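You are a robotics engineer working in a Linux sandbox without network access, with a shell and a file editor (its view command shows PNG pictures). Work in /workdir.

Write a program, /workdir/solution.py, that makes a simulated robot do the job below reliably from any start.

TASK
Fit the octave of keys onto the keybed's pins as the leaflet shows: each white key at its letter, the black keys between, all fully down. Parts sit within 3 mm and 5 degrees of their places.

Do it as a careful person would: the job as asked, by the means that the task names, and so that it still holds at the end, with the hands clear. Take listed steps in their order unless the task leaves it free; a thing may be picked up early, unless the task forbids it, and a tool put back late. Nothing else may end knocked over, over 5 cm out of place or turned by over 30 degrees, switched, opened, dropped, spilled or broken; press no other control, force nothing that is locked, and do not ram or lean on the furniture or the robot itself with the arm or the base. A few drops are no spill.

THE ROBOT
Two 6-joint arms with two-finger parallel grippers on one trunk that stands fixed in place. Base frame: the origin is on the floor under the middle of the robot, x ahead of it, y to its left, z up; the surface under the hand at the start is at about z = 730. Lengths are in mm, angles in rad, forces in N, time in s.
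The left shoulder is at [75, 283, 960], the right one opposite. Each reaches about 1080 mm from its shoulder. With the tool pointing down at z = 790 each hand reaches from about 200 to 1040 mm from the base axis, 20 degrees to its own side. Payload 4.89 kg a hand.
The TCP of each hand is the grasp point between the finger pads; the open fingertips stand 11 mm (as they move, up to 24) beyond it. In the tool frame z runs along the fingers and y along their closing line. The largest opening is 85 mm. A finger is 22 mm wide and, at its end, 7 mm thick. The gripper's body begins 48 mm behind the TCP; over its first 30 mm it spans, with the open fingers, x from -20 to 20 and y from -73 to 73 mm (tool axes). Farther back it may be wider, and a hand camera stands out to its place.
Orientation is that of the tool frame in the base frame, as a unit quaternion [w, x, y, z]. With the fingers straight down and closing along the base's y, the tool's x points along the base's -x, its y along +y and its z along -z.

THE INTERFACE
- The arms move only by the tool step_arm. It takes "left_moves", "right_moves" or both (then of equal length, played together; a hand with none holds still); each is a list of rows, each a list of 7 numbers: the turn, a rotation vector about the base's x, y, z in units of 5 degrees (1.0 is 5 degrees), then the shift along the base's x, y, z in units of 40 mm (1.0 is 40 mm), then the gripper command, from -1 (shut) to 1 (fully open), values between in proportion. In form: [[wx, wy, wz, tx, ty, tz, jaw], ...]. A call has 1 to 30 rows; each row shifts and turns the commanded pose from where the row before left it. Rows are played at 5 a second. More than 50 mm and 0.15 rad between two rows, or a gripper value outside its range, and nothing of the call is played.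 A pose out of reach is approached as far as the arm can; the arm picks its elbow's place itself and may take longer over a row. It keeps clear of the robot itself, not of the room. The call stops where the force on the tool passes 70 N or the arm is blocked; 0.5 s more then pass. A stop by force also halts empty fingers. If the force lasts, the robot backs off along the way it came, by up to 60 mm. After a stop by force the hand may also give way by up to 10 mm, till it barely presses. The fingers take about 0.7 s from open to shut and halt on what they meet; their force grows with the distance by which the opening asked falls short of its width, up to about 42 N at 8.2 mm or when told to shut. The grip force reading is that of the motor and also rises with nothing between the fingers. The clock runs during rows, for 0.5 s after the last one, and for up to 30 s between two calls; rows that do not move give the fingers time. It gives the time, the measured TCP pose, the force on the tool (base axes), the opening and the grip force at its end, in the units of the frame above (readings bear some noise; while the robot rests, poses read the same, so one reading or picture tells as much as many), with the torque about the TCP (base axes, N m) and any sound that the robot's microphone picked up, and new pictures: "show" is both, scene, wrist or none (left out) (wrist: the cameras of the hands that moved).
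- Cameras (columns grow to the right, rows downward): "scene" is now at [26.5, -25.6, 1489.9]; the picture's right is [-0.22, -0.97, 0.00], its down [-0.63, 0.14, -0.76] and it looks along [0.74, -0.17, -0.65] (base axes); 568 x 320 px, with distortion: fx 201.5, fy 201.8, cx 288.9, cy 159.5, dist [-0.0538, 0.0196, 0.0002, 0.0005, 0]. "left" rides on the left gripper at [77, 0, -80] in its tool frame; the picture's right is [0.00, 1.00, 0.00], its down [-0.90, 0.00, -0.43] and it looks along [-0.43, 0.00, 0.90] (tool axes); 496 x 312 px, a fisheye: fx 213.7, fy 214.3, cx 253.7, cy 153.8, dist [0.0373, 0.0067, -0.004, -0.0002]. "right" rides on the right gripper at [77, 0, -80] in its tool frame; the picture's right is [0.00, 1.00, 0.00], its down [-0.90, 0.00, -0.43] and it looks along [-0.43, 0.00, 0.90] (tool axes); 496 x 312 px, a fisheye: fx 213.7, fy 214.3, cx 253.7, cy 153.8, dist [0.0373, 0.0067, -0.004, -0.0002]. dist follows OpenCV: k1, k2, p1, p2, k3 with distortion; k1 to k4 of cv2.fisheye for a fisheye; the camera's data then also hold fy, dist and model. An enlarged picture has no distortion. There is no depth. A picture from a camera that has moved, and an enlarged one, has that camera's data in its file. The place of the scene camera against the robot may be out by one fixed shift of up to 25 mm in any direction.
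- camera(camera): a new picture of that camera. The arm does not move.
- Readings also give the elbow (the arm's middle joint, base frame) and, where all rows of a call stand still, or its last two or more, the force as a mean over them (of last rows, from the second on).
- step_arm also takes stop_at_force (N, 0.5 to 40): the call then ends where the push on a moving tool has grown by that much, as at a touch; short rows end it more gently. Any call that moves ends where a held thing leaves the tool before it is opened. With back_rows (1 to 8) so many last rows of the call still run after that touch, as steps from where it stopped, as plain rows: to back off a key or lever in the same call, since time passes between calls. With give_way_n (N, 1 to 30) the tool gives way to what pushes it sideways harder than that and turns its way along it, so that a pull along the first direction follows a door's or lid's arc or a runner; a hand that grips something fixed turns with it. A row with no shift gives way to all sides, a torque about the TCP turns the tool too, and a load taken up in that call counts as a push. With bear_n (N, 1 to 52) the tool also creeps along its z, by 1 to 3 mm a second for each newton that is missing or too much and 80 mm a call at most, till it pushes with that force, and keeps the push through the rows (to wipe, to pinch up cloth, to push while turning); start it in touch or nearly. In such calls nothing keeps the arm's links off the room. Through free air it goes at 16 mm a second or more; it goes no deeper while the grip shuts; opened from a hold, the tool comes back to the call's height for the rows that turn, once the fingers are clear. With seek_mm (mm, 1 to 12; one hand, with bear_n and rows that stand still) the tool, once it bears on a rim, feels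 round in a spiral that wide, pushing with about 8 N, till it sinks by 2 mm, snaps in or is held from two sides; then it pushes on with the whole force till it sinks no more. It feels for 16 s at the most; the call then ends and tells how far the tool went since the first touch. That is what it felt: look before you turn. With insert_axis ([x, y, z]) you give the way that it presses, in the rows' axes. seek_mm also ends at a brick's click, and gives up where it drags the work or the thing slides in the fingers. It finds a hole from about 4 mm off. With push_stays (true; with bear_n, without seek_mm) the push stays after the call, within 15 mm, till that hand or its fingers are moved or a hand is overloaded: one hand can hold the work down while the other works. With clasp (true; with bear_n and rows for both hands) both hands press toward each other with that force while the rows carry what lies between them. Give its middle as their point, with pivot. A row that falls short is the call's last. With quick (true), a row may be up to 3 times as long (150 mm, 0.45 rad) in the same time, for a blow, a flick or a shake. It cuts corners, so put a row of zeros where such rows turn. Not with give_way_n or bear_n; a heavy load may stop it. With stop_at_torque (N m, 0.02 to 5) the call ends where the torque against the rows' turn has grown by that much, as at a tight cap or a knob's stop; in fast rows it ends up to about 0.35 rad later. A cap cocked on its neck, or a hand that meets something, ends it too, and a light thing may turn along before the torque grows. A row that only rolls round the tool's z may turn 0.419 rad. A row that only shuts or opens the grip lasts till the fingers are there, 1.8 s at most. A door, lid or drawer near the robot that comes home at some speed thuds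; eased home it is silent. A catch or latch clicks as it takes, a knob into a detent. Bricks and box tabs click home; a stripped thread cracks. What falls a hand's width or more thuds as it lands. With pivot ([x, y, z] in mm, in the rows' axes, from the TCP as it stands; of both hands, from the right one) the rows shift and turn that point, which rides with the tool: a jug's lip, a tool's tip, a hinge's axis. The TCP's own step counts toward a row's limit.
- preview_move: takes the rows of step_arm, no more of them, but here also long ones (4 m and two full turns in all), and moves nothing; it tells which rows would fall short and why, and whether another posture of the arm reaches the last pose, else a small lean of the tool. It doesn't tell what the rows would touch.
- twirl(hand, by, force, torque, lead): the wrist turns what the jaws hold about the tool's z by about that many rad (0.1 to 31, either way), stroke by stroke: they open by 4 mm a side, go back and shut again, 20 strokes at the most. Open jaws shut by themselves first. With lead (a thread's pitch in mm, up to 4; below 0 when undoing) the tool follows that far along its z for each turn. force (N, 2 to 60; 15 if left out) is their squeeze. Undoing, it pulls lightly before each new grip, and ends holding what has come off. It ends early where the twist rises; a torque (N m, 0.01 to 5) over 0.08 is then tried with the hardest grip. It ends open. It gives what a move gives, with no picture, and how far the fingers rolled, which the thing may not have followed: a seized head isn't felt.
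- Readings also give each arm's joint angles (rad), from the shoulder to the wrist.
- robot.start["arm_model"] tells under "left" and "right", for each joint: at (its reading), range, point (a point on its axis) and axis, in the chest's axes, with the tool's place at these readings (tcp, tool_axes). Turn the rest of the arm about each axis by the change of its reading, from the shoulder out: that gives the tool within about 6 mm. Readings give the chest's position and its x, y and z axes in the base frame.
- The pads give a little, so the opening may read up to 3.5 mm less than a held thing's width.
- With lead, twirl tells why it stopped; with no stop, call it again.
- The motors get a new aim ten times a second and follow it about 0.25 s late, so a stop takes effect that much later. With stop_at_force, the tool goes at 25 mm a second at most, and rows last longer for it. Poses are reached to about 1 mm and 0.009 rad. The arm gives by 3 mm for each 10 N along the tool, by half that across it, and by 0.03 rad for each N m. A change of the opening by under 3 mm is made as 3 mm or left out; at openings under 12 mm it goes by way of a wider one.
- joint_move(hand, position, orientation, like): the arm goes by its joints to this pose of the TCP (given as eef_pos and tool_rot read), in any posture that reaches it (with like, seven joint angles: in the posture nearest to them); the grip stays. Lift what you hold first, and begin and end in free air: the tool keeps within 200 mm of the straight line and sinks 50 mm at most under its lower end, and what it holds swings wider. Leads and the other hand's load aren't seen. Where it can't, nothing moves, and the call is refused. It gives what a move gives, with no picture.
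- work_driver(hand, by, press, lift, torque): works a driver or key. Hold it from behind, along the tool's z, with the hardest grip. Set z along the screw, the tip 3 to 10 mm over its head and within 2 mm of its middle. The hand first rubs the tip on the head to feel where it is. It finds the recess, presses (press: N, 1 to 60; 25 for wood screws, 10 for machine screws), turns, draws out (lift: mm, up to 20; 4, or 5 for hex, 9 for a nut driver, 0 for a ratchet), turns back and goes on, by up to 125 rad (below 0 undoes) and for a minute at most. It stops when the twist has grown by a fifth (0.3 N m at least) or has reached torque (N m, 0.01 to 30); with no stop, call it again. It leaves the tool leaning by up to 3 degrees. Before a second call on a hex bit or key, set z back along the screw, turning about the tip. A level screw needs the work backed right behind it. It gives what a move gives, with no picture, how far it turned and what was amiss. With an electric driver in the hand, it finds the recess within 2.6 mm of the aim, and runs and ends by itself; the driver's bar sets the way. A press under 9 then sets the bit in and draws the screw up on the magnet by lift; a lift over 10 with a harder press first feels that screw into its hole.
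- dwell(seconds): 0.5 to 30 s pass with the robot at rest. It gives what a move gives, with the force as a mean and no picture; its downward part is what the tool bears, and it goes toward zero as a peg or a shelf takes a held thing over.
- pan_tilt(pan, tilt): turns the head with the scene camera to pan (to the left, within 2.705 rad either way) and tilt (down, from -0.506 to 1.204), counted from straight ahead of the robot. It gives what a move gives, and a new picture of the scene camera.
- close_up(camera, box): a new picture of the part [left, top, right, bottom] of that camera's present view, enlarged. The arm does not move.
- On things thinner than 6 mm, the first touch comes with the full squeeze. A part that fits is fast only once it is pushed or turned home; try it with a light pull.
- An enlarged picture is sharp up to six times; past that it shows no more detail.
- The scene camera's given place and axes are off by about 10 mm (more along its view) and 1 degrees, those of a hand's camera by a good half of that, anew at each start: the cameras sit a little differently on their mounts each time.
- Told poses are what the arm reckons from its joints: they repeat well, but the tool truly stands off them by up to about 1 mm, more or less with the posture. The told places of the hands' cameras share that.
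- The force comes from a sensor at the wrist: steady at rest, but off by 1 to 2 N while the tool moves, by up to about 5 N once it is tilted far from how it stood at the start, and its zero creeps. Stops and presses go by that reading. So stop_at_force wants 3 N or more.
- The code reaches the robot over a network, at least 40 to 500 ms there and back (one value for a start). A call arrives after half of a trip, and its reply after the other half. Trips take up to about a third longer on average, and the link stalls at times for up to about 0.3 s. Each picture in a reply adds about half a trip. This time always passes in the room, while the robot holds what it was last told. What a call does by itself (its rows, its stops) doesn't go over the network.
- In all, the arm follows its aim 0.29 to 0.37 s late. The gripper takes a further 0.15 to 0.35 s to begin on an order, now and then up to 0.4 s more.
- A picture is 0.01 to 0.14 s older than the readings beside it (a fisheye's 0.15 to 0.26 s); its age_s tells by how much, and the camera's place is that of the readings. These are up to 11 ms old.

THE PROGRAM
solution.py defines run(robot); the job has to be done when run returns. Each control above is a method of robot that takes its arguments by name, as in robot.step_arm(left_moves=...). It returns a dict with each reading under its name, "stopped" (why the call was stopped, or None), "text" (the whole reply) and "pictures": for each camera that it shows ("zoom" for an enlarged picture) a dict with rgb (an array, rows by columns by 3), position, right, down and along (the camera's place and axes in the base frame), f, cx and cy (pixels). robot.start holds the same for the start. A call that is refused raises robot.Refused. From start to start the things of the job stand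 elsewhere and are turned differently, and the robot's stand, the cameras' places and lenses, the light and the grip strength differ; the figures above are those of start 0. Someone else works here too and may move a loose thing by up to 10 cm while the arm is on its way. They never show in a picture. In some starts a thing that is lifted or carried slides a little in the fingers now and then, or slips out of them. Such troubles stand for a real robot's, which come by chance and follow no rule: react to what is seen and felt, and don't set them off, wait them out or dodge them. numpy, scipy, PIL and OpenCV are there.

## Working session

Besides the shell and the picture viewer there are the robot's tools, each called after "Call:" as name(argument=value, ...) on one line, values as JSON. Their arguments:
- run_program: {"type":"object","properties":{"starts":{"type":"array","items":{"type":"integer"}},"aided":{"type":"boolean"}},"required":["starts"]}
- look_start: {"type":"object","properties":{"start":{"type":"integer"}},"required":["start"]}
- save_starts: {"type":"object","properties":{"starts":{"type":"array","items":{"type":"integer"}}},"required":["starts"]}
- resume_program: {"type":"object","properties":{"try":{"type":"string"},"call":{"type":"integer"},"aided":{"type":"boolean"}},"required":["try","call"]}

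Start 0 reads:
clock: 0.0
left_eef_pos: [520.4, 335.9, 1076.3]
left_tool_rot: [0.0, 0.0, 1.0, 0.0]
left_ft_force: [0.0, 0.0, 0.0]
left_ft_torque: [0.0, 0.0, 0.0]
left_finger_gap: 85.1
left_gripper_force: 0.1
left_joint angles: [-0.11, -0.091, 0.0, 1.827, 1.738, 1.571, -0.11]
left_elbow: [23.0, 408.9, 1383.1]
right_eef_pos: [686.9, -193.5, 1003.7]
right_tool_rot: [0.0, 0.0, 1.0, 0.0]
right_ft_force: [0.0, 0.0, 0.0]
right_ft_torque: [0.0, 0.0, 0.0]
right_finger_gap: 85.1
right_gripper_force: 0.0
right_joint angles: [0.145, 0.422, 0.0, 1.41, 1.834, 1.571, 0.145]
right_elbow: [231.8, -388.0, 1348.1]
chest position: [0.2, 0.1, 959.8]
chest axes: [[1.0, 0.0, 0.0], [0.0, 1.0, 0.0], [0.0, 0.0, 1.0]]
head pan, tilt: [-0.223, 0.703]
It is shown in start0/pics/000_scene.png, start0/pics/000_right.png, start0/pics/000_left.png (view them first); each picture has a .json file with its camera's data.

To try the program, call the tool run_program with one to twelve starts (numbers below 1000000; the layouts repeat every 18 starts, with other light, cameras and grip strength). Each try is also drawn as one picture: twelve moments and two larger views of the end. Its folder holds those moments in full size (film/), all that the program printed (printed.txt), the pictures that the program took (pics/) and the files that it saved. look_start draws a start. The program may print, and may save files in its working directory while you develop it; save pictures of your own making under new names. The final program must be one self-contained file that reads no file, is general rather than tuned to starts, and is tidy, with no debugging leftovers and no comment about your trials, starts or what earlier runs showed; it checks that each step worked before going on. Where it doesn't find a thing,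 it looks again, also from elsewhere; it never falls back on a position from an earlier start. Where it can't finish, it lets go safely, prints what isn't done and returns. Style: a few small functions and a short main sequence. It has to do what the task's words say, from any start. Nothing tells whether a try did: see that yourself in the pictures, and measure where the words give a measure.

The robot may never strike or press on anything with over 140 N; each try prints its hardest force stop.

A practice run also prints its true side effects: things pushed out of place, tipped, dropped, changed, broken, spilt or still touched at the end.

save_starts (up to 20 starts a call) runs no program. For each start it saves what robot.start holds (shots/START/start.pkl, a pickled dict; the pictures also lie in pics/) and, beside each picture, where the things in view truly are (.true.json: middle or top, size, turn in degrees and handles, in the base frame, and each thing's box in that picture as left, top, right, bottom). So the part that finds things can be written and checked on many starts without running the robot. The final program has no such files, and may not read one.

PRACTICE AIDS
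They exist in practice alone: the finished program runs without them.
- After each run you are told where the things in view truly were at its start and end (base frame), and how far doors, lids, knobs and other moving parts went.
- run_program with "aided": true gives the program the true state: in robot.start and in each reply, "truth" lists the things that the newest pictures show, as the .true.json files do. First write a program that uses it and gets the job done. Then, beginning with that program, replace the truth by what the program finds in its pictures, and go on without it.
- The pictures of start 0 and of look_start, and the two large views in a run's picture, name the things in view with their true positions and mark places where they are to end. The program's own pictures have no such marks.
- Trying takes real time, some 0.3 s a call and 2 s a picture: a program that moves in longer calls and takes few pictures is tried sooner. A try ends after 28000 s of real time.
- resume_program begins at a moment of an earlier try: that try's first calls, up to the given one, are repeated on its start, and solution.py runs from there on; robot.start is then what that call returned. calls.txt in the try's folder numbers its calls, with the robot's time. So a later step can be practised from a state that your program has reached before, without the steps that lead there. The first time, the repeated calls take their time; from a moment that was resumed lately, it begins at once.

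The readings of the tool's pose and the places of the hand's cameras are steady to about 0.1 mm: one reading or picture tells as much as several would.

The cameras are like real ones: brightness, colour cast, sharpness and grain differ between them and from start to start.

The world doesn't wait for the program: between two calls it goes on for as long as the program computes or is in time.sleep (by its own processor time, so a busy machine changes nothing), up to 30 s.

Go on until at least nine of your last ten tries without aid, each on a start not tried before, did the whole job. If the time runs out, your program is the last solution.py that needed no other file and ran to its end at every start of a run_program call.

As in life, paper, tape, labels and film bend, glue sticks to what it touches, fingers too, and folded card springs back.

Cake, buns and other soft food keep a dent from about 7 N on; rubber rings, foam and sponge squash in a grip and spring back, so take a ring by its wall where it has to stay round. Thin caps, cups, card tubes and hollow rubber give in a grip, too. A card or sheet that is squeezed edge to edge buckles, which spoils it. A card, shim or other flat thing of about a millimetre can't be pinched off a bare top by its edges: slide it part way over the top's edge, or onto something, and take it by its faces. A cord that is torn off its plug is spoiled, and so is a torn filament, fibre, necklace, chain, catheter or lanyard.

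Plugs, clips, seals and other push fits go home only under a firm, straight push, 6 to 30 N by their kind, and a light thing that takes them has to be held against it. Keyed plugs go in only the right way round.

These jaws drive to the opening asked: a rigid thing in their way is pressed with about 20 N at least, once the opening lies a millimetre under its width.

```bash
cd /workdir; ls -laR . | head -50; cat start0/pics/*.json; nproc; free -g
```

```text
.:
total 16
drwxr-xr-x  4 agent agent 4096 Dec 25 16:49 .
drwxr-xr-x 22 root  root  4096 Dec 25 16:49 ..
drwxr-xr-x  2 agent agent 4096 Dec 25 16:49 pics
drwxr-xr-x  3 agent agent 4096 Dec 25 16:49 start0

./pics:
total 8
drwxr-xr-x 2 agent agent 4096 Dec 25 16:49 .
drwxr-xr-x 4 agent agent 4096 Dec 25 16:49 ..

./start0:
total 12
drwxr-xr-x 3 agent agent 4096 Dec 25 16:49 .
drwxr-xr-x 4 agent agent 4096 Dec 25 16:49 ..
drwxr-xr-x 2 agent agent 4096 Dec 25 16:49 pics

./start0/pics:
total 780
drwxr-xr-x 2 agent agent   4096 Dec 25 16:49 .
drwxr-xr-x 3 agent agent   4096 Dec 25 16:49 ..
-rw-r--r-- 1 agent agent    270 Jan  1  1970 000_left.json
-rw-r--r-- 1 agent agent 245825 Jan  1  1970 000_left.png
-rw-r--r-- 1 agent agent    272 Jan  1  1970 000_right.json
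-rw-r--r-- 1 agent agent 226287 Jan  1  1970 000_right.png
-rw-r--r-- 1 agent agent    272 Jan  1  1970 000_scene.json
-rw-r--r-- 1 agent agent 298619 Jan  1  1970 000_scene.png
{"position": [442.8, 335.7, 1155.7], "right": [0.0003, 1.0, -0.0013], "down": [0.9026, 0.0003, 0.4304], "along": [0.4304, -0.0014, -0.9026], "f": 213.7, "cx": 253.7, "cy": 153.8, "fy": 214.3, "dist": [0.0373, 0.0067, -0.004, -0.0002], "model": "fisheye", "age_s": 0.254}{"position": [611.5, -194.5, 1084.2], "right": [-0.0004, 1.0, -0.0012], "down": [0.9026, 0.0009, 0.4305], "along": [0.4305, -0.0009, -0.9026], "f": 213.7, "cx": 253.7, "cy": 153.8, "fy": 214.3, "dist": [0.0373, 0.0067, -0.004, -0.0002], "model": "fisheye", "age_s": 0.218}{"position": [26.5, -25.6, 1489.9], "right": [-0.2223, -0.975, 0.0], "down": [-0.6308, 0.1439, -0.7625], "along": [0.7434, -0.1695, -0.647], "f": 201.5, "cx": 288.9, "cy": 159.5, "fy": 201.8, "dist": [-0.0538, 0.0196, 0.0002, 0.0005, 0], "model": "radial", "age_s": 0.033}2
               total        used        free      shared  buff/cache   available
Mem:               3           0           3           0           0           3
Swap:              0           0           0
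```

View /workdir/start0/pics/000_scene.png

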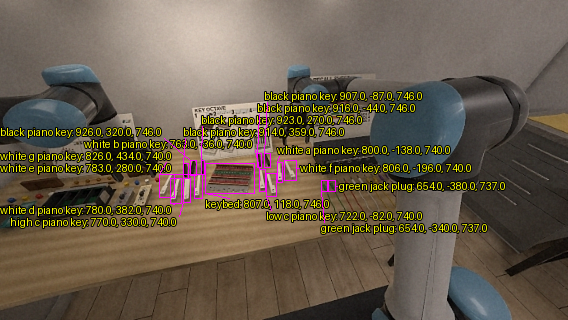

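View /workdir/start0/pics/000_right.png

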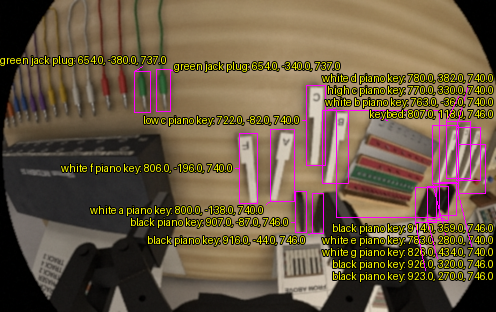

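View /workdir/start0/pics/000_left.png

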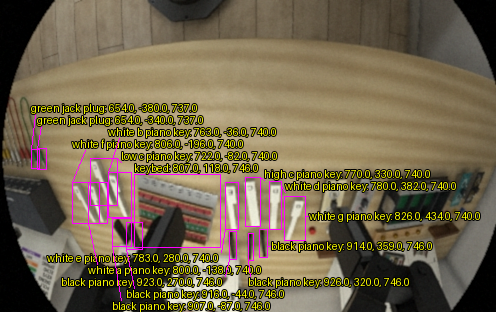

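Call:
save_starts(starts=[0,1,2,3,4,5,6,7,8,9,10,11,12,13,14,15,16,17])

```text
shots/0: start.pkl, pics/000_scene.true.json, pics/000_right.true.json, pics/000_left.true.json
shots/1: start.pkl, pics/000_scene.true.json, pics/000_right.true.json, pics/000_left.true.json
shots/2: start.pkl, pics/000_scene.true.json, pics/000_right.true.json, pics/000_left.true.json
shots/3: start.pkl, pics/000_scene.true.json, pics/000_right.true.json, pics/000_left.true.json
shots/4: start.pkl, pics/000_scene.true.json, pics/000_right.true.json, pics/000_left.true.json
shots/5: start.pkl, pics/000_scene.true.json, pics/000_right.true.json, pics/000_left.true.json
shots/6: start.pkl, pics/000_scene.true.json, pics/000_right.true.json, pics/000_left.true.json
shots/7: start.pkl, pics/000_scene.true.json, pics/000_right.true.json, pics/000_left.true.json
shots/8: start.pkl, pics/000_scene.true.json, pics/000_right.true.json, pics/000_left.true.json
shots/9: start.pkl, pics/000_scene.true.json, pics/000_right.true.json, pics/000_left.true.json
shots/10: start.pkl, pics/000_scene.true.json, pics/000_right.true.json, pics/000_left.true.json
shots/11: start.pkl, pics/000_scene.true.json, pics/000_right.true.json, pics/000_left.true.json
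shots/12: start.pkl, pics/000_scene.true.json, pics/000_right.true.json, pics/000_left.true.json
shots/13: start.pkl, pics/000_scene.true.json, pics/000_right.true.json, pics/000_left.true.json
shots/14: start.pkl, pics/000_scene.true.json, pics/000_right.true.json, pics/000_left.true.json
shots/15: start.pkl, pics/000_scene.true.json, pics/000_right.true.json, pics/000_left.true.json
shots/16: start.pkl, pics/000_scene.true.json, pics/000_right.true.json, pics/000_left.true.json
shots/17: start.pkl, pics/000_scene.true.json, pics/000_right.true.json, pics/000_left.true.json
```

```bash
cd /workdir; ls -R shots/0; cat shots/0/pics/000_scene.true.json; echo; python3 -c "
import pickle
d=pickle.load(open('shots/0/start.pkl','rb'))
for k,v in d.items():
    if k=='pictures':
        for c,p in v.items(): print(c,{a:(b if a!='rgb' else b.shape) for a,b in p.items()})
    else: print(k,repr(v))
"; python3 -c "import cv2,scipy,numpy,sys;print(cv2.__version__,scipy.__version__,numpy.__version__,sys.version)"; pip list 2>/dev/null
```

```text
shots/0:
pics
start.pkl

shots/0/pics:
000_left.json
000_left.png
000_left.true.json
000_right.json
000_right.png
000_right.true.json
000_scene.json
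000_scene.png
000_scene.true.json
{"time_s": 0.0, "things": [{"name": "keybed", "centre": [807.0, 118.0, 746.0], "size": [215.0, 178.0, 32.0], "yaw": -106.0, "tilt": 0, "foot_top_z": [730.0, 762.0], "box": [205, 163, 254, 193]}, {"name": "low c piano key", "centre": [722.0, -82.0, 740.0], "size": [22.0, 140.0, 20.0], "yaw": -88.0, "tilt": 0, "foot_top_z": [730.0, 750.0], "box": [266, 173, 276, 196]}, {"name": "white d piano key", "centre": [780.0, 382.0, 740.0], "size": [22.0, 140.0, 20.0], "yaw": -90.0, "tilt": 0, "foot_top_z": [730.0, 750.0], "box": [170, 178, 181, 203]}, {"name": "white e piano key", "centre": [783.0, 280.0, 740.0], "size": [22.0, 140.0, 20.0], "yaw": -87.0, "tilt": 0, "foot_top_z": [730.0, 750.0], "box": [194, 174, 202, 198]}, {"name": "white f piano key", "centre": [806.0, -196.0, 740.0], "size": [22.0, 140.0, 20.0], "yaw": -86.0, "tilt": 0, "foot_top_z": [730.0, 750.0], "box": [284, 160, 296, 180]}, {"name": "white g piano key", "centre": [826.0, 434.0, 740.0], "size": [22.0, 140.0, 20.0], "yaw": -98.0, "tilt": 0, "foot_top_z": [730.0, 750.0], "box": [159, 174, 174, 197]}, {"name": "white a piano key", "centre": [800.0, -138.0, 740.0], "size": [22.0, 140.0, 20.0], "yaw": -97.0, "tilt": 0, "foot_top_z": [730.0, 750.0], "box": [277, 162, 282, 182]}, {"name": "white b piano key", "centre": [763.0, -36.0, 740.0], "size": [22.0, 140.0, 20.0], "yaw": -90.0, "tilt": 0, "foot_top_z": [730.0, 750.0], "box": [259, 169, 265, 191]}, {"name": "high c piano key", "centre": [770.0, 330.0, 740.0], "size": [22.0, 140.0, 20.0], "yaw": -84.0, "tilt": 0, "foot_top_z": [730.0, 750.0], "box": [183, 178, 190, 202]}, {"name": "black piano key", "centre": [914.0, 359.0, 746.0], "size": [11.0, 87.0, 32.0], "yaw": -84.0, "tilt": 0, "foot_top_z": [730.0, 761.0], "box": [183,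 163, 188, 178]}, {"name": "black piano key", "centre": [926.0, 320.0, 746.0], "size": [11.0, 87.0, 32.0], "yaw": -92.0, "tilt": 0, "foot_top_z": [730.0, 761.0], "box": [190, 160, 196, 175]}, {"name": "black piano key", "centre": [923.0, 270.0, 746.0], "size": [11.0, 87.0, 32.0], "yaw": -87.0, "tilt": 0, "foot_top_z": [730.0, 761.0], "box": [201, 160, 204, 174]}, {"name": "black piano key", "centre": [916.0, -44.0, 746.0], "size": [11.0, 87.0, 32.0], "yaw": -91.0, "tilt": 0, "foot_top_z": [730.0, 761.0], "box": [257, 153, 261, 167]}, {"name": "black piano key", "centre": [907.0, -87.0, 746.0], "size": [11.0, 87.0, 32.0], "yaw": -82.0, "tilt": 0, "foot_top_z": [730.0, 761.0], "box": [264, 153, 270, 167]}, {"name": "green jack plug", "centre": [654.0, -340.0, 737.0], "size": [14.0, 14.0, 72.0], "yaw": -90.0, "tilt": 90, "foot_top_z": [730.0, 744.0], "box": [321, 180, 327, 191]}, {"name": "green jack plug", "centre": [654.0, -380.0, 737.0], "size": [14.0, 14.0, 72.0], "yaw": -90.0, "tilt": 90, "foot_top_z": [730.0, 744.0], "box": [328, 180, 335, 191]}]}
stopped None
text 'clock: 0.0\nleft_eef_pos: [520.4, 335.9, 1076.3]\nleft_tool_rot: [0.0, 0.0, 1.0, 0.0]\nleft_ft_force: [0.0, 0.0, 0.0]\nleft_ft_torque: [0.0, 0.0, 0.0]\nleft_finger_gap: 85.1\nleft_gripper_force: 0.1\nleft_joint angles: [-0.11, -0.091, 0.0, 1.827, 1.738, 1.571, -0.11]\nleft_elbow: [23.0, 408.9, 1383.1]\nright_eef_pos: [686.9, -193.5, 1003.7]\nright_tool_rot: [0.0, 0.0, 1.0, 0.0]\nright_ft_force: [0.0, 0.0, 0.0]\nright_ft_torque: [0.0, 0.0, 0.0]\nright_finger_gap: 85.1\nright_gripper_force: 0.0\nright_joint angles: [0.145, 0.422, 0.0, 1.41, 1.834, 1.571, 0.145]\nright_elbow: [231.8, -388.0, 1348.1]\nchest position: [0.2, 0.1, 959.8]\nchest axes: [[1.0, 0.0, 0.0], [0.0, 1.0, 0.0], [0.0, 0.0, 1.0]]\nhead pan,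 tilt: [-0.223, 0.703]'
clock 0.0
left_eef_pos [520.4, 335.9, 1076.3]
left_tool_rot [0.0, 0.0, 1.0, 0.0]
left_ft_force [0.0, 0.0, 0.0]
left_ft_torque [0.0, 0.0, 0.0]
left_finger_gap 85.1
left_gripper_force 0.1
left_joint angles [-0.11, -0.091, 0.0, 1.827, 1.738, 1.571, -0.11]
left_elbow [23.0, 408.9, 1383.1]
right_eef_pos [686.9, -193.5, 1003.7]
right_tool_rot [0.0, 0.0, 1.0, 0.0]
right_ft_force [0.0, 0.0, 0.0]
right_ft_torque [0.0, 0.0, 0.0]
right_finger_gap 85.1
right_gripper_force 0.0
right_joint angles [0.145, 0.422, 0.0, 1.41, 1.834, 1.571, 0.145]
right_elbow [231.8, -388.0, 1348.1]
chest position [0.2, 0.1, 959.8]
chest axes [[1.0, 0.0, 0.0], [0.0, 1.0, 0.0], [0.0, 0.0, 1.0]]
head pan, tilt [-0.223, 0.703]
scene {'position': array([  26.5,  -25.6, 1489.9]), 'right': array([-0.2223, -0.975 ,  0.    ]), 'down': array([-0.6308,  0.1439, -0.7625]), 'along': array([ 0.7434, -0.1695, -0.647 ]), 'f': 201.5, 'cx': 288.9, 'cy': 159.5, 'fy': 201.8, 'dist': array([-0.0538,  0.0196,  0.0002,  0.0005,  0.    ]), 'model': 'radial', 'age_s': 0.033, 'rgb': (320, 568, 3)}
right {'position': array([ 611.5, -194.5, 1084.2]), 'right': array([-4.0e-04,  1.0e+00, -1.2e-03]), 'down': array([9.026e-01, 9.000e-04, 4.305e-01]), 'along': array([ 4.305e-01, -9.000e-04, -9.026e-01]), 'f': 213.7, 'cx': 253.7, 'cy': 153.8, 'fy': 214.3, 'dist': array([ 0.0373,  0.0067, -0.004 , -0.0002]), 'model': 'fisheye', 'age_s': 0.218, 'rgb': (312, 496, 3)}
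left {'position': array([ 442.8,  335.7, 1155.7]), 'right': array([ 3.0e-04,  1.0e+00, -1.3e-03]), 'down': array([9.026e-01, 3.000e-04, 4.304e-01]), 'along': array([ 0.4304, -0.0014, -0.9026]), 'f': 213.7, 'cx': 253.7, 'cy': 153.8, 'fy': 214.3, 'dist': array([ 0.0373,  0.0067, -0.004 , -0.0002]), 'model': 'fisheye', 'age_s': 0.254, 'rgb': (312, 496, 3)}
arm_model {'left': {'at': [-0.10943, -0.08988, 0.0, 1.82788, 1.73765, 1.5708, -0.10961], 'range': [[-2.96706, 2.96706], [-1.65806, 1.95477], [0.0, 0.0], [0.03491, 2.86234], [-1.15192, 4.76475], [-2.96706, 2.96706], [-3.05433, 3.05433]], 'point': [[60.0, 420.0, 0.0], [75.1, 282.8, 0.0], [75.1, 282.8, 0.0], [22.8, 408.9, 423.3], [407.0, 451.1, 358.1], [420.9, 324.9, 358.1], [520.3, 335.8, 258.1]], 'axis': [[0.0, 0.0, -1.0], [-0.1093, 0.994, 0.0], [0.0, 0.0, 0.0], [-0.1093, 0.994, 0.0], [0.1093, -0.994, 0.0], [0.994, 0.1093, -0.0001], [0.0001, 0.0, 1.0]], 'slides': [False, False, False, False, False, False, False], 'tcp': [520.3, 335.8, 116.0], 'tool_axes': [[-1.0, 0.0001, 0.0001], [0.0001, 1.0, 0.0], [-0.0001, 0.0, -1.0]]}, 'right': {'at': [0.14451, 0.42289, 0.0, 1.41075, 1.83364, 1.57062, 0.14399], 'range': [[-2.96706, 2.96706], [-1.65806, 1.95477], [0.0, 0.0], [0.03491, 2.86234], [-1.15192, 4.76475], [-2.96706, 2.96706], [-3.05433, 3.05433]], 'point': [[60.0, -420.0, 0.0], [40.1, -283.4, 0.0], [40.1, -283.4, 0.0], [231.6, -387.9, 387.5], [606.2, -333.4, 285.6], [587.9, -207.8, 285.6], [686.9, -193.3, 185.6]], 'axis': [[0.0, 0.0, 1.0], [-0.144, 0.9896, 0.0], [0.0, 0.0, 0.0], [-0.144, 0.9896, 0.0], [0.144, -0.9896, 0.0], [-0.9896, -0.144, 0.0], [-0.0001, 0.0002, -1.0]], 'slides': [False, False, False, False, False, False, False], 'tcp': [686.9, -193.3, 43.6], 'tool_axes': [[-1.0, -0.0005, 0.0001], [-0.0005, 1.0, 0.0002], [-0.0001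, 0.0002, -1.0]]}}
4.12.0 1.16.1 2.3.5 3.13.15 (main, Aug  5 2026, 12:25:43) [GCC 15.3.0]
```

```bash
cd /workdir; python3 -c "
import pickle,json
for s in range(18):
    d=pickle.load(open(f'shots/{s}/start.pkl','rb'))
    th={}
    print('START',s,d['left_eef_pos'],d['right_eef_pos'],d['left_tool_rot'],d['right_tool_rot'],d['head pan, tilt'],d['chest position'])
    seen=set()
    for c in ['scene','left','right']:
        for t in json.load(open(f'shots/{s}/pics/000_{c}.true.json'))['things']:
            k=(t['name'],tuple(t['centre']))
            if k in seen: continue
            seen.add(k)
            print('   ',t['name'],t['centre'],t['size'],t['yaw'],t['tilt'],t['foot_top_z'],c, {a:b for a,b in t.items() if a not in ('name','centre','size','yaw','tilt','foot_top_z','box')} or '')
"
```

```text
START 0 [520.4, 335.9, 1076.3] [686.9, -193.5, 1003.7] [0.0, 0.0, 1.0, 0.0] [0.0, 0.0, 1.0, 0.0] [-0.223, 0.703] [0.2, 0.1, 959.8]
    keybed [807.0, 118.0, 746.0] [215.0, 178.0, 32.0] -106.0 0 [730.0, 762.0] scene 
    low c piano key [722.0, -82.0, 740.0] [22.0, 140.0, 20.0] -88.0 0 [730.0, 750.0] scene 
    white d piano key [780.0, 382.0, 740.0] [22.0, 140.0, 20.0] -90.0 0 [730.0, 750.0] scene 
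    white e piano key [783.0, 280.0, 740.0] [22.0, 140.0, 20.0] -87.0 0 [730.0, 750.0] scene 
    white f piano key [806.0, -196.0, 740.0] [22.0, 140.0, 20.0] -86.0 0 [730.0, 750.0] scene 
    white g piano key [826.0, 434.0, 740.0] [22.0, 140.0, 20.0] -98.0 0 [730.0, 750.0] scene 
    white a piano key [800.0, -138.0, 740.0] [22.0, 140.0, 20.0] -97.0 0 [730.0, 750.0] scene 
    white b piano key [763.0, -36.0, 740.0] [22.0, 140.0, 20.0] -90.0 0 [730.0, 750.0] scene 
    high c piano key [770.0, 330.0, 740.0] [22.0, 140.0, 20.0] -84.0 0 [730.0, 750.0] scene 
    black piano key [914.0, 359.0, 746.0] [11.0, 87.0, 32.0] -84.0 0 [730.0, 761.0] scene 
    black piano key [926.0, 320.0, 746.0] [11.0, 87.0, 32.0] -92.0 0 [730.0, 761.0] scene 
    black piano key [923.0, 270.0, 746.0] [11.0, 87.0, 32.0] -87.0 0 [730.0, 761.0] scene 
    black piano key [916.0, -44.0, 746.0] [11.0, 87.0, 32.0] -91.0 0 [730.0, 761.0] scene 
    black piano key [907.0, -87.0, 746.0] [11.0, 87.0, 32.0] -82.0 0 [730.0, 761.0] scene 
    green jack plug [654.0, -340.0, 737.0] [14.0, 14.0, 72.0] -90.0 90 [730.0, 744.0] scene 
    green jack plug [654.0, -380.0, 737.0] [14.0, 14.0, 72.0] -90.0 90 [730.0, 744.0] scene 
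START 1 [544.7, 302.6, 1078.1] [521.8, -205.6, 1020.1] [0.0, 0.0, 1.0, 0.0] [0.002, 0.001, 1.0, -0.001] [0.127, 0.805] [0.1, -0.0, 959.9]
    keybed [788.0, 69.0, 746.0] [215.0, 178.0, 32.0] -82.0 0 [730.0, 762.0] scene 
    low c piano key [756.0, -131.0, 740.0] [22.0, 140.0, 20.0] -95.0 0 [730.0, 750.0] scene 
    white d piano key [742.0, 324.0, 740.0] [22.0, 140.0, 20.0] -91.0 0 [730.0, 750.0] scene 
    white e piano key [786.0, 223.0, 740.0] [22.0, 140.0, 20.0] -87.0 0 [730.0, 750.0] scene 
    white f piano key [790.0, -289.0, 740.0] [22.0, 140.0, 20.0] -70.0 0 [730.0, 750.0] scene 
    white g piano key [826.0, 379.0, 740.0] [22.0, 140.0, 20.0] -104.0 0 [730.0, 750.0] scene 
    white a piano key [674.0, -200.0, 740.0] [22.0, 140.0, 20.0] -91.0 0 [730.0, 750.0] scene 
    white b piano key [763.0, -86.0, 740.0] [22.0, 140.0, 20.0] -90.0 0 [730.0, 750.0] scene 
    high c piano key [785.0, 272.0, 740.0] [22.0, 140.0, 20.0] -94.0 0 [730.0, 750.0] scene 
    black piano key [957.0, 349.0, 746.0] [11.0, 87.0, 32.0] -102.0 0 [730.0, 761.0] scene 
    black piano key [933.0, 285.0, 746.0] [11.0, 87.0, 32.0] -97.0 0 [730.0, 761.0] scene 
    black piano key [930.0, 215.0, 746.0] [11.0, 87.0, 32.0] -97.0 0 [730.0, 761.0] scene 
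    black piano key [862.0, -173.0, 746.0] [11.0, 87.0, 32.0] -90.0 0 [730.0, 761.0] scene 
    black piano key [907.0, -127.0, 746.0] [11.0, 87.0, 32.0] -97.0 0 [730.0, 761.0] scene Traceback (most recent call last):
  File "<string>", line 13, in <module>
    print('   ',t['name'],t['centre'],t['size'],t['yaw'],t['tilt'],t['foot_top_z'],c, {a:b for a,b in t.items() if a not in ('name','centre','size','yaw','tilt','foot_top_z','box')} or '')
                                      ~^^^^^^^^
KeyError: 'size'
```

```bash
cd /workdir; python3 -c "
import cv2,numpy as np
for g in range(2):
    ims=[cv2.imread(f'shots/{s}/pics/000_scene.png') for s in range(g*9,g*9+9)]
    m=np.vstack([np.hstack(ims[i*3:i*3+3]) for i in range(3)])
    cv2.imwrite(f'pics/m_scene{g}.png',m)
"
```

```text
(no output)
```

View /workdir/pics/m_scene0.png

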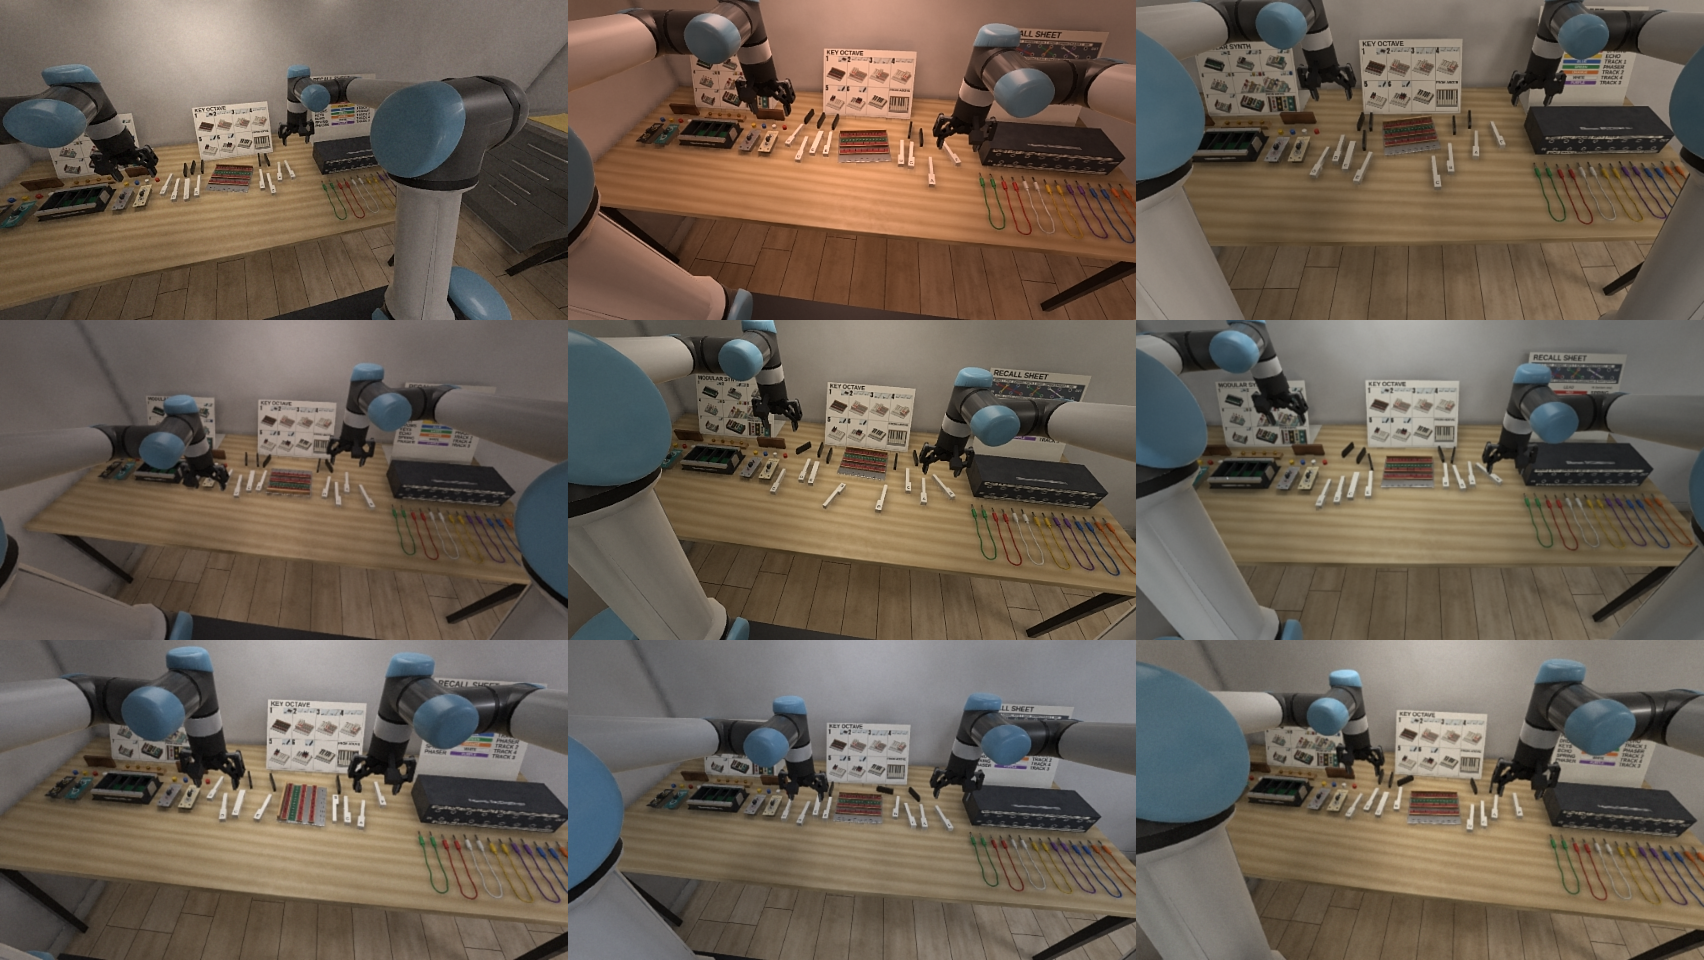

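```bash
cd /workdir; python3 -c "
import pickle,json
for s in range(18):
    d=pickle.load(open(f'shots/{s}/start.pkl','rb'))
    print('START',s,d['left_eef_pos'],d['right_eef_pos'],d['head pan, tilt'],d['chest position'])
    seen=set(); out=[];oth=[]
    for c in ['scene','left','right']:
        for t in json.load(open(f'shots/{s}/pics/000_{c}.true.json'))['things']:
            k=(t['name'],tuple(t.get('centre',[])))
            if k in seen: continue
            seen.add(k)
            if 'key' in t['name'] and 'size' in t:
                out.append('%s(%d,%d,%d|%d%s)'%(t['name'].replace(' piano key','').replace('white ',''),*t['centre'],t['yaw'],' TILT%d'%t['tilt'] if t['tilt'] else ''))
            else: oth.append(t['name'])
    print('  ',' '.join(out)); print('   other:',set(oth))
"
```

```text
START 0 [520.4, 335.9, 1076.3] [686.9, -193.5, 1003.7] [-0.223, 0.703] [0.2, 0.1, 959.8]
   keybed(807,118,746|-106) low c(722,-82,740|-88) d(780,382,740|-90) e(783,280,740|-87) f(806,-196,740|-86) g(826,434,740|-98) a(800,-138,740|-97) b(763,-36,740|-90) high c(770,330,740|-84) black(914,359,746|-84) black(926,320,746|-92) black(923,270,746|-87) black(916,-44,746|-91) black(907,-87,746|-82)
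   other: {'green jack plug'}
START 1 [544.7, 302.6, 1078.1] [521.8, -205.6, 1020.1] [0.127, 0.805] [0.1, -0.0, 959.9]
   keybed(788,69,746|-82) low c(756,-131,740|-95) d(742,324,740|-91) e(786,223,740|-87) f(790,-289,740|-70) g(826,379,740|-104) a(674,-200,740|-91) b(763,-86,740|-90) high c(785,272,740|-94) black(957,349,746|-102) black(933,285,746|-97) black(930,215,746|-97) black(862,-173,746|-90) black(907,-127,746|-97)
   other: {'green jack plug', 'green patchbay lead'}
START 2 [691.1, 265.5, 1028.5] [685.1, -299.7, 1005.8] [-0.002, 0.81] [-0.0, -0.3, 960.0]
   keybed(840,63,746|-81) low c(649,-33,740|-87) d(769,328,740|-91) e(675,224,740|-102) f(841,-284,740|-85) g(704,383,740|-100) a(785,-190,740|-98) b(714,-85,740|-91) high c(731,284,740|-92) black(809,239,746|-85) black(924,271,746|-95) black(921,227,746|-86) black(893,-116,746|-92) black(929,-184,746|-95)
   other: {'green jack plug'}
START 3 [499.3, 324.0, 972.6] [606.5, -127.5, 1027.4] [0.105, 0.771] [0.0, -0.1, 960.0]
   keybed(791,83,746|90) low c(727,-147,740|-91) d(727,328,740|-84) e(773,223,740|-93) f(725,-279,740|-76) g(765,398,740|-94) a(808,-194,740|-94) b(766,-95,740|-99) high c(767,277,740|-85) black(932,343,746|-77) black(929,278,746|-77) black(927,226,746|-105) black(919,-57,746|-97) black(921,-111,746|-69)
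   other: {'green jack plug', 'envelope module'}
START 4 [649.5, 324.2, 1051.2] [585.0, -185.7, 983.8] [0.112, 0.785] [-0.1, -0.0, 959.9]
   keybed(873,66,746|-94) low c(787,-136,740|-92) d(785,321,740|-91) e(654,162,740|68) f(772,-285,740|-62) g(702,414,740|-91) a(733,-197,740|-93) b(669,-25,740|-99) high c(772,278,740|-89) black(935,372,746|-126) black(934,286,746|-90) black(896,234,746|-92) black(900,-81,746|-94) black(941,-176,746|-84)
   other: {'green jack plug', 'green patchbay lead'}
START 5 [687.0, 422.7, 1063.2] [568.1, -235.5, 972.1] [0.01, 0.778] [0.1, 0.2, 960.0]
   keybed(812,70,746|-90) low c(775,-139,740|-81) d(704,336,740|-87) e(735,225,740|-84) f(802,-267,740|-56) g(686,392,740|-93) a(798,-191,740|-90) b(787,-83,740|-90) high c(728,286,740|-90) black(954,358,746|-111) black(912,289,746|-103) black(866,239,746|-73) black(923,-73,746|-79) black(917,-127,746|-102)
   other: {'green jack plug', 'green patchbay lead'}
START 6 [508.5, 236.6, 1047.9] [539.8, -151.5, 1042.8] [0.093, 0.761] [-0.0, -0.1, 960.0]
   keybed(787,30,746|-2) low c(763,-138,740|-92) d(729,331,740|-80) e(743,181,740|-101) f(869,-275,740|-87) g(832,393,740|-97) a(748,-192,740|-99) b(765,-94,740|90) high c(754,278,740|-89) black(949,335,746|-66) black(890,166,746|-70) black(896,265,746|-72) black(904,-109,746|-85) black(923,-192,746|-83)
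   other: {'green jack plug', 'green patchbay lead'}
START 7 [558.2, 232.0, 992.7] [595.0, -219.9, 1003.2] [0.091, 0.724] [-0.1, -0.0, 959.8]
   keybed(796,84,746|-90) low c(767,-145,740|-81) d(737,324,740|-94) e(775,226,740|-88) f(764,-292,740|-76) g(756,406,740|-87) a(764,-200,740|-89) b(813,-86,740|-96) high c(792,275,740|-87) black(1005,309,746|-82) black(923,275,746|-89) black(912,232,746|-91) black(928,-35,746|165) black(908,-178,746|-62)
   other: {'green jack plug', 'green patchbay lead'}
START 8 [664.5, 292.7, 989.1] [537.2, -162.1, 1056.5] [0.096, 0.764] [0.1, -0.1, 960.1]
   keybed(780,66,746|-85) low c(763,-138,740|-92) d(793,337,740|-95) e(812,225,740|-85) f(834,-285,740|-91) g(747,398,740|-97) a(810,-189,740|-98) b(738,-85,740|-94) high c(770,285,740|-92) black(950,337,746|-88) black(931,284,746|-87) black(936,215,746|43) black(932,-104,746|-77) black(951,-185,746|-99)
   other: {'red knob', 'envelope module'}
START 9 [554.8, 242.0, 975.8] [691.7, -261.1, 993.5] [0.178, 0.794] [-0.0, 0.1, 960.0]
   keybed(819,70,746|-94) low c(777,-157,740|-90) d(765,323,740|-89) e(764,219,740|-89) f(810,-287,740|-109) g(660,390,740|-72) a(792,-196,740|-91) b(637,4,740|-121) high c(743,269,740|-90) black(902,371,746|-71) black(931,319,746|-85) black(907,237,746|-66) black(898,-74,746|-77) black(910,-120,746|-79)
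   other: {'green jack plug'}
START 10 [674.1, 356.7, 1020.8] [601.1, -136.9, 1003.7] [0.091, 0.759] [0.0, -0.1, 959.9]
   keybed(763,67,746|23) low c(763,-126,740|-91) d(791,326,740|-84) e(779,227,740|-86) f(743,-274,740|-64) g(833,390,740|-85) a(758,-183,740|-92) b(763,-86,740|-90) high c(769,278,740|-88) black(938,338,746|-103) black(924,265,746|-98) black(912,219,746|-80) black(913,-85,746|-83) black(896,-188,746|-79)
   other: {'envelope module', 'oscillator module'}
START 11 [590.2, 353.8, 1040.4] [531.5, -177.8, 1042.0] [0.175, 0.789] [-0.0, 0.0, 960.1]
   keybed(786,90,746|170) low c(763,-138,740|-92) d(743,340,740|-89) e(761,232,740|-88) f(736,-267,740|75) g(666,398,740|-97) a(750,-180,740|-90) b(748,-69,740|79) high c(719,289,740|-91) black(982,346,746|-113) black(897,291,746|-75) black(919,233,746|-97) black(883,-64,746|-112) black(925,-128,746|-113)
   other: {'envelope module', 'green patchbay lead'}
START 12 [617.4, 408.5, 1036.9] [552.4, -97.4, 1030.1] [0.161, 0.747] [-0.0, -0.0, 960.1]
   keybed(813,173,746|84) low c(743,-52,740|-91) d(744,420,740|-91) e(753,327,740|-95) f(859,-172,740|-116) g(835,504,740|-91) a(794,-96,740|-87) b(748,10,740|-92) high c(775,376,740|-92) black(887,440,746|-109) black(906,377,746|-87) black(894,318,746|-96) black(882,15,746|-84) black(968,-65,746|-76)
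   other: {'envelope module', 'green jack plug'}
START 13 [569.8, 293.5, 1031.2] [533.8, -170.7, 1073.3] [0.002, 0.778] [0.0, 0.0, 960.1]
   keybed(819,77,746|-87) low c(750,-130,740|-94) d(759,330,740|-84) e(775,226,740|-88) f(813,-258,740|-100) g(871,381,740|-90) a(730,-186,740|-86) b(742,-78,740|-93) high c(724,282,740|-89) black(895,320,746|-92) black(917,279,746|-90) black(911,249,746|86) black(874,-89,746|-93) black(961,-162,746|-88)
   other: {'envelope module', 'green patchbay lead'}
START 14 [594.1, 345.9, 981.5] [568.0, -177.2, 974.6] [0.016, 0.784] [0.1, -0.1, 959.9]
   keybed(782,52,746|9) low c(750,-144,740|-89) d(731,332,740|-96) e(739,212,740|-93) f(662,-252,740|-94) g(811,381,740|-95) a(739,-188,740|-90) b(747,-83,740|-90) high c(742,283,740|-92) black(958,336,746|-77) black(922,269,746|-107) black(887,218,746|-104) black(933,-114,746|-95) black(923,-170,746|-58)
   other: {'green jack plug', 'envelope module'}
START 15 [545.4, 316.4, 1027.0] [590.7, -159.8, 1009.9] [0.143, 0.775] [-0.1, 0.0, 960.2]
   keybed(814,76,746|-92) low c(761,-131,740|-92) d(779,332,740|-95) e(734,221,740|-92) f(843,-285,740|-70) g(810,403,740|-93) a(730,-191,740|-97) b(785,-75,740|-95) high c(778,278,740|-89) black(943,364,746|-105) black(910,303,746|-102) black(867,213,746|-86) black(923,-94,746|-92) black(883,-188,746|-103)
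   other: {'green jack plug', 'green patchbay lead'}
START 16 [641.6, 384.5, 988.3] [673.2, -227.6, 989.8] [0.202, 0.798] [-0.1, -0.1, 960.1]
   keybed(867,69,746|-78) low c(730,-158,740|-91) d(635,322,740|-90) e(667,134,740|-71) f(891,-248,740|-82) g(649,387,740|-71) a(904,-200,740|-89) b(737,-110,740|-84) high c(663,272,740|-91) black(897,365,746|-73) black(911,277,746|-75) black(850,226,746|-77) black(901,-93,746|-93) black(916,-136,746|-78)
   other: {'green jack plug', 'envelope module'}
START 17 [579.0, 338.8, 1026.5] [542.5, -139.0, 1049.0] [0.155, 0.752] [-0.0, -0.2, 959.7]
   keybed(759,165,746|-156) low c(730,-37,740|-94) d(785,430,740|-90) e(757,322,740|-88) f(706,-164,740|-113) g(834,486,740|-93) a(840,-82,740|-89) b(763,14,740|-90) high c(769,378,740|-88) black(985,443,746|-115) black(950,386,746|-87) black(969,327,746|-88) black(899,3,746|-67) black(910,-47,746|-89)
   other: {'green jack plug', 'green patchbay lead'}
```

View /workdir/pics/m_scene1.png

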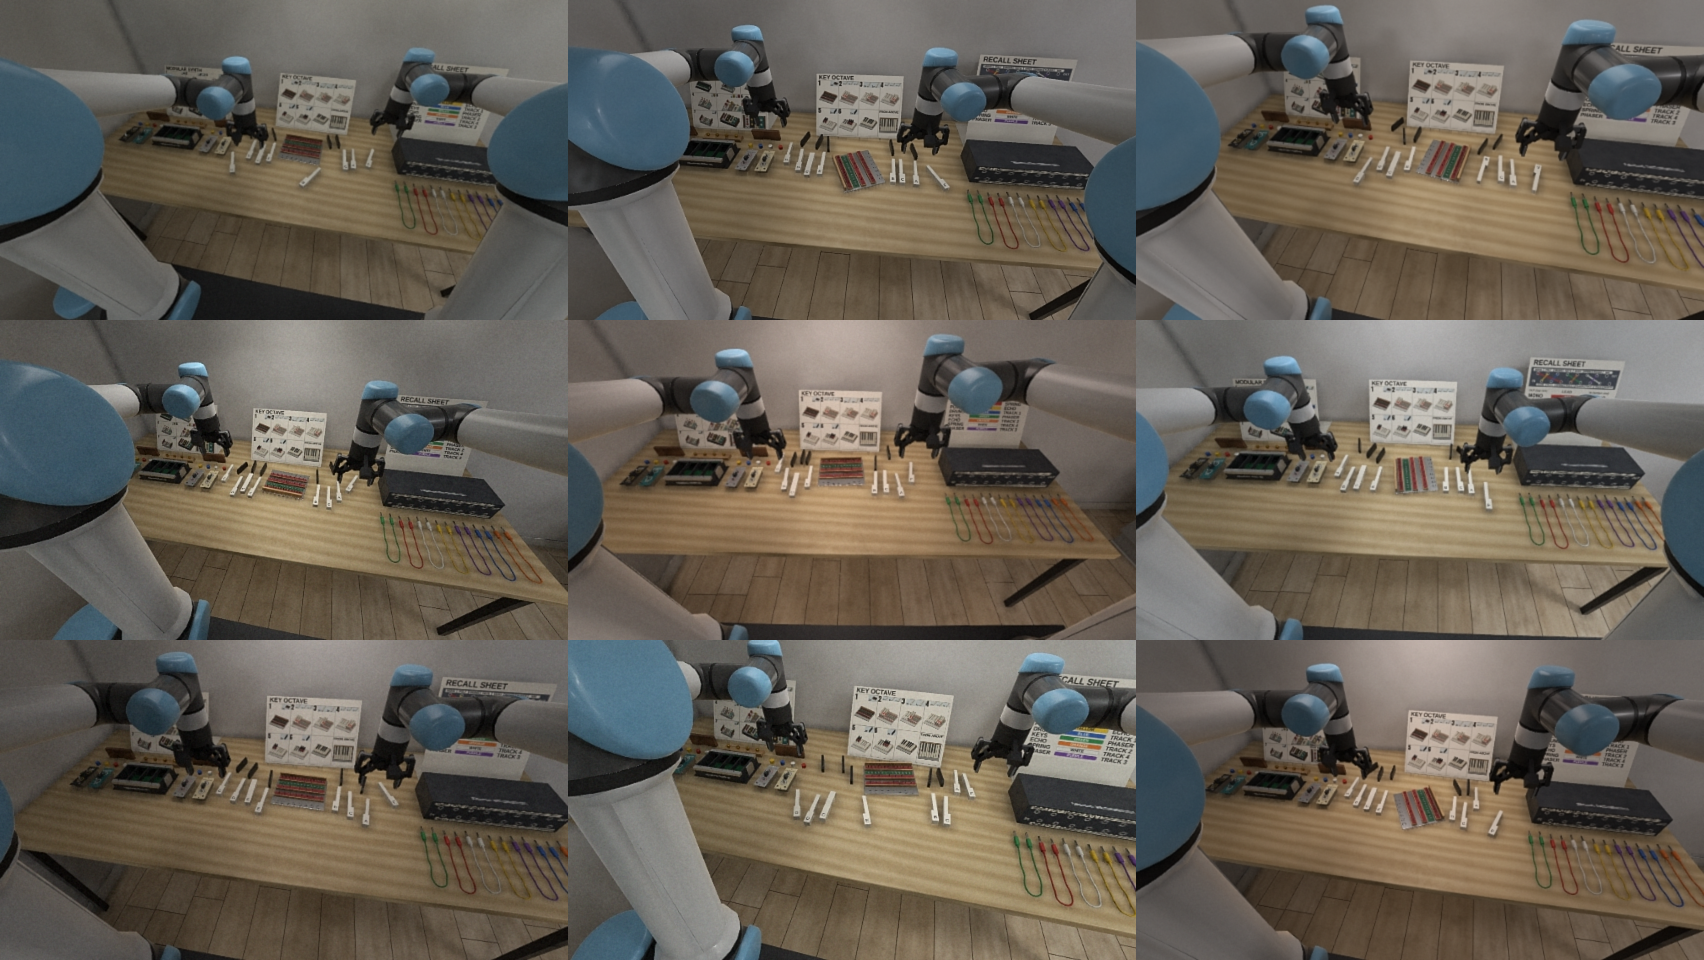

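```bash
cd /workdir; mkdir -p dev; cat > dev/base.py <<'EOF'
import numpy as np, cv2, pickle, time
from scipy.spatial.transform import Rotation as Rot
def rot_of(q): return Rot.from_quat([q[1],q[2],q[3],q[0]])
DOWN=Rot.from_quat([0,1,0,0])
def down(yaw,pitch=0): return Rot.from_euler('z',yaw)*Rot.from_euler('y',-pitch)*DOWN
class Arm:
    def __init__(s,robot,side):
        s.robot=robot; s.side=side; s.jaw=1.0; s.read(robot.start)
    def read(s,r):
        s.r=r; s.p=np.array(r[s.side+'_eef_pos'],float); s.R=rot_of(r[s.side+'_tool_rot']); return r
    def rows(s,p,R=None,jaw=None,step=40,turn=0.14,p0=None,R0=None):
        p0=s.p if p0 is None else p0; R0=s.R if R0 is None else R0
        R=R0 if R is None else R
        d=np.array(p,float)-p0; w=(R*R0.inv()).as_rotvec()
        n=int(max(1,np.ceil(np.linalg.norm(d)/step),np.ceil(np.linalg.norm(w)/turn)))
        if jaw is not None: s.jaw=jaw
        return [list(w/n/np.radians(5))+list(d/n/40)+[s.jaw] for _ in range(n)]
    def play(s,rows,**kw):
        for i in range(0,len(rows),30):
            r=s.read(s.robot.step_arm(**{s.side+'_moves':[[float(v) for v in x] for x in rows[i:i+30]]},**kw))
            if r['stopped']: print('stopped',r['stopped']); break
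        return r
    def go(s,p,R=None,jaw=None,step=40,**kw):
        return s.play(s.rows(p,R,jaw,step),**kw)
def save(name,pic):
    pickle.dump(pic,open(name+'.pkl','wb'))
EOF
cat dev/base.py > solution.py; cat >> solution.py <<'EOF'
def run(robot):
    L=Arm(robot,'left'); R=Arm(robot,'right')
    r=robot.close_up(camera='scene',box=[185,95,280,165]); print(r['text']); print({k:(v if k!='rgb' else v.shape) for k,v in r['pictures']['zoom'].items()})
    r=L.go([880,100,960],down(0,0.6),show='wrist'); print(r['text'])
    r=robot.close_up(camera='left',box=[130,20,370,260]); print({k:(v if k!='rgb' else v.shape) for k,v in r['pictures']['zoom'].items()})
    r=L.go([800,118,900],down(0,-0.44),show='wrist'); print(r['text'])
    r=robot.close_up(camera='left',box=[130,30,380,280]); print({k:(v if k!='rgb' else v.shape) for k,v in r['pictures']['zoom'].items()})
    r=L.go([800,350,900],down(0,-0.44),show='wrist'); print(r['text'])
    r=robot.close_up(camera='left',box=[130,30,380,280])
    r=R.go([780,-110,900],down(0,-0.44),show='wrist'); print(r['text'])
    r=robot.close_up(camera='right',box=[130,30,380,280])
EOF
```

```text
(no output)
```

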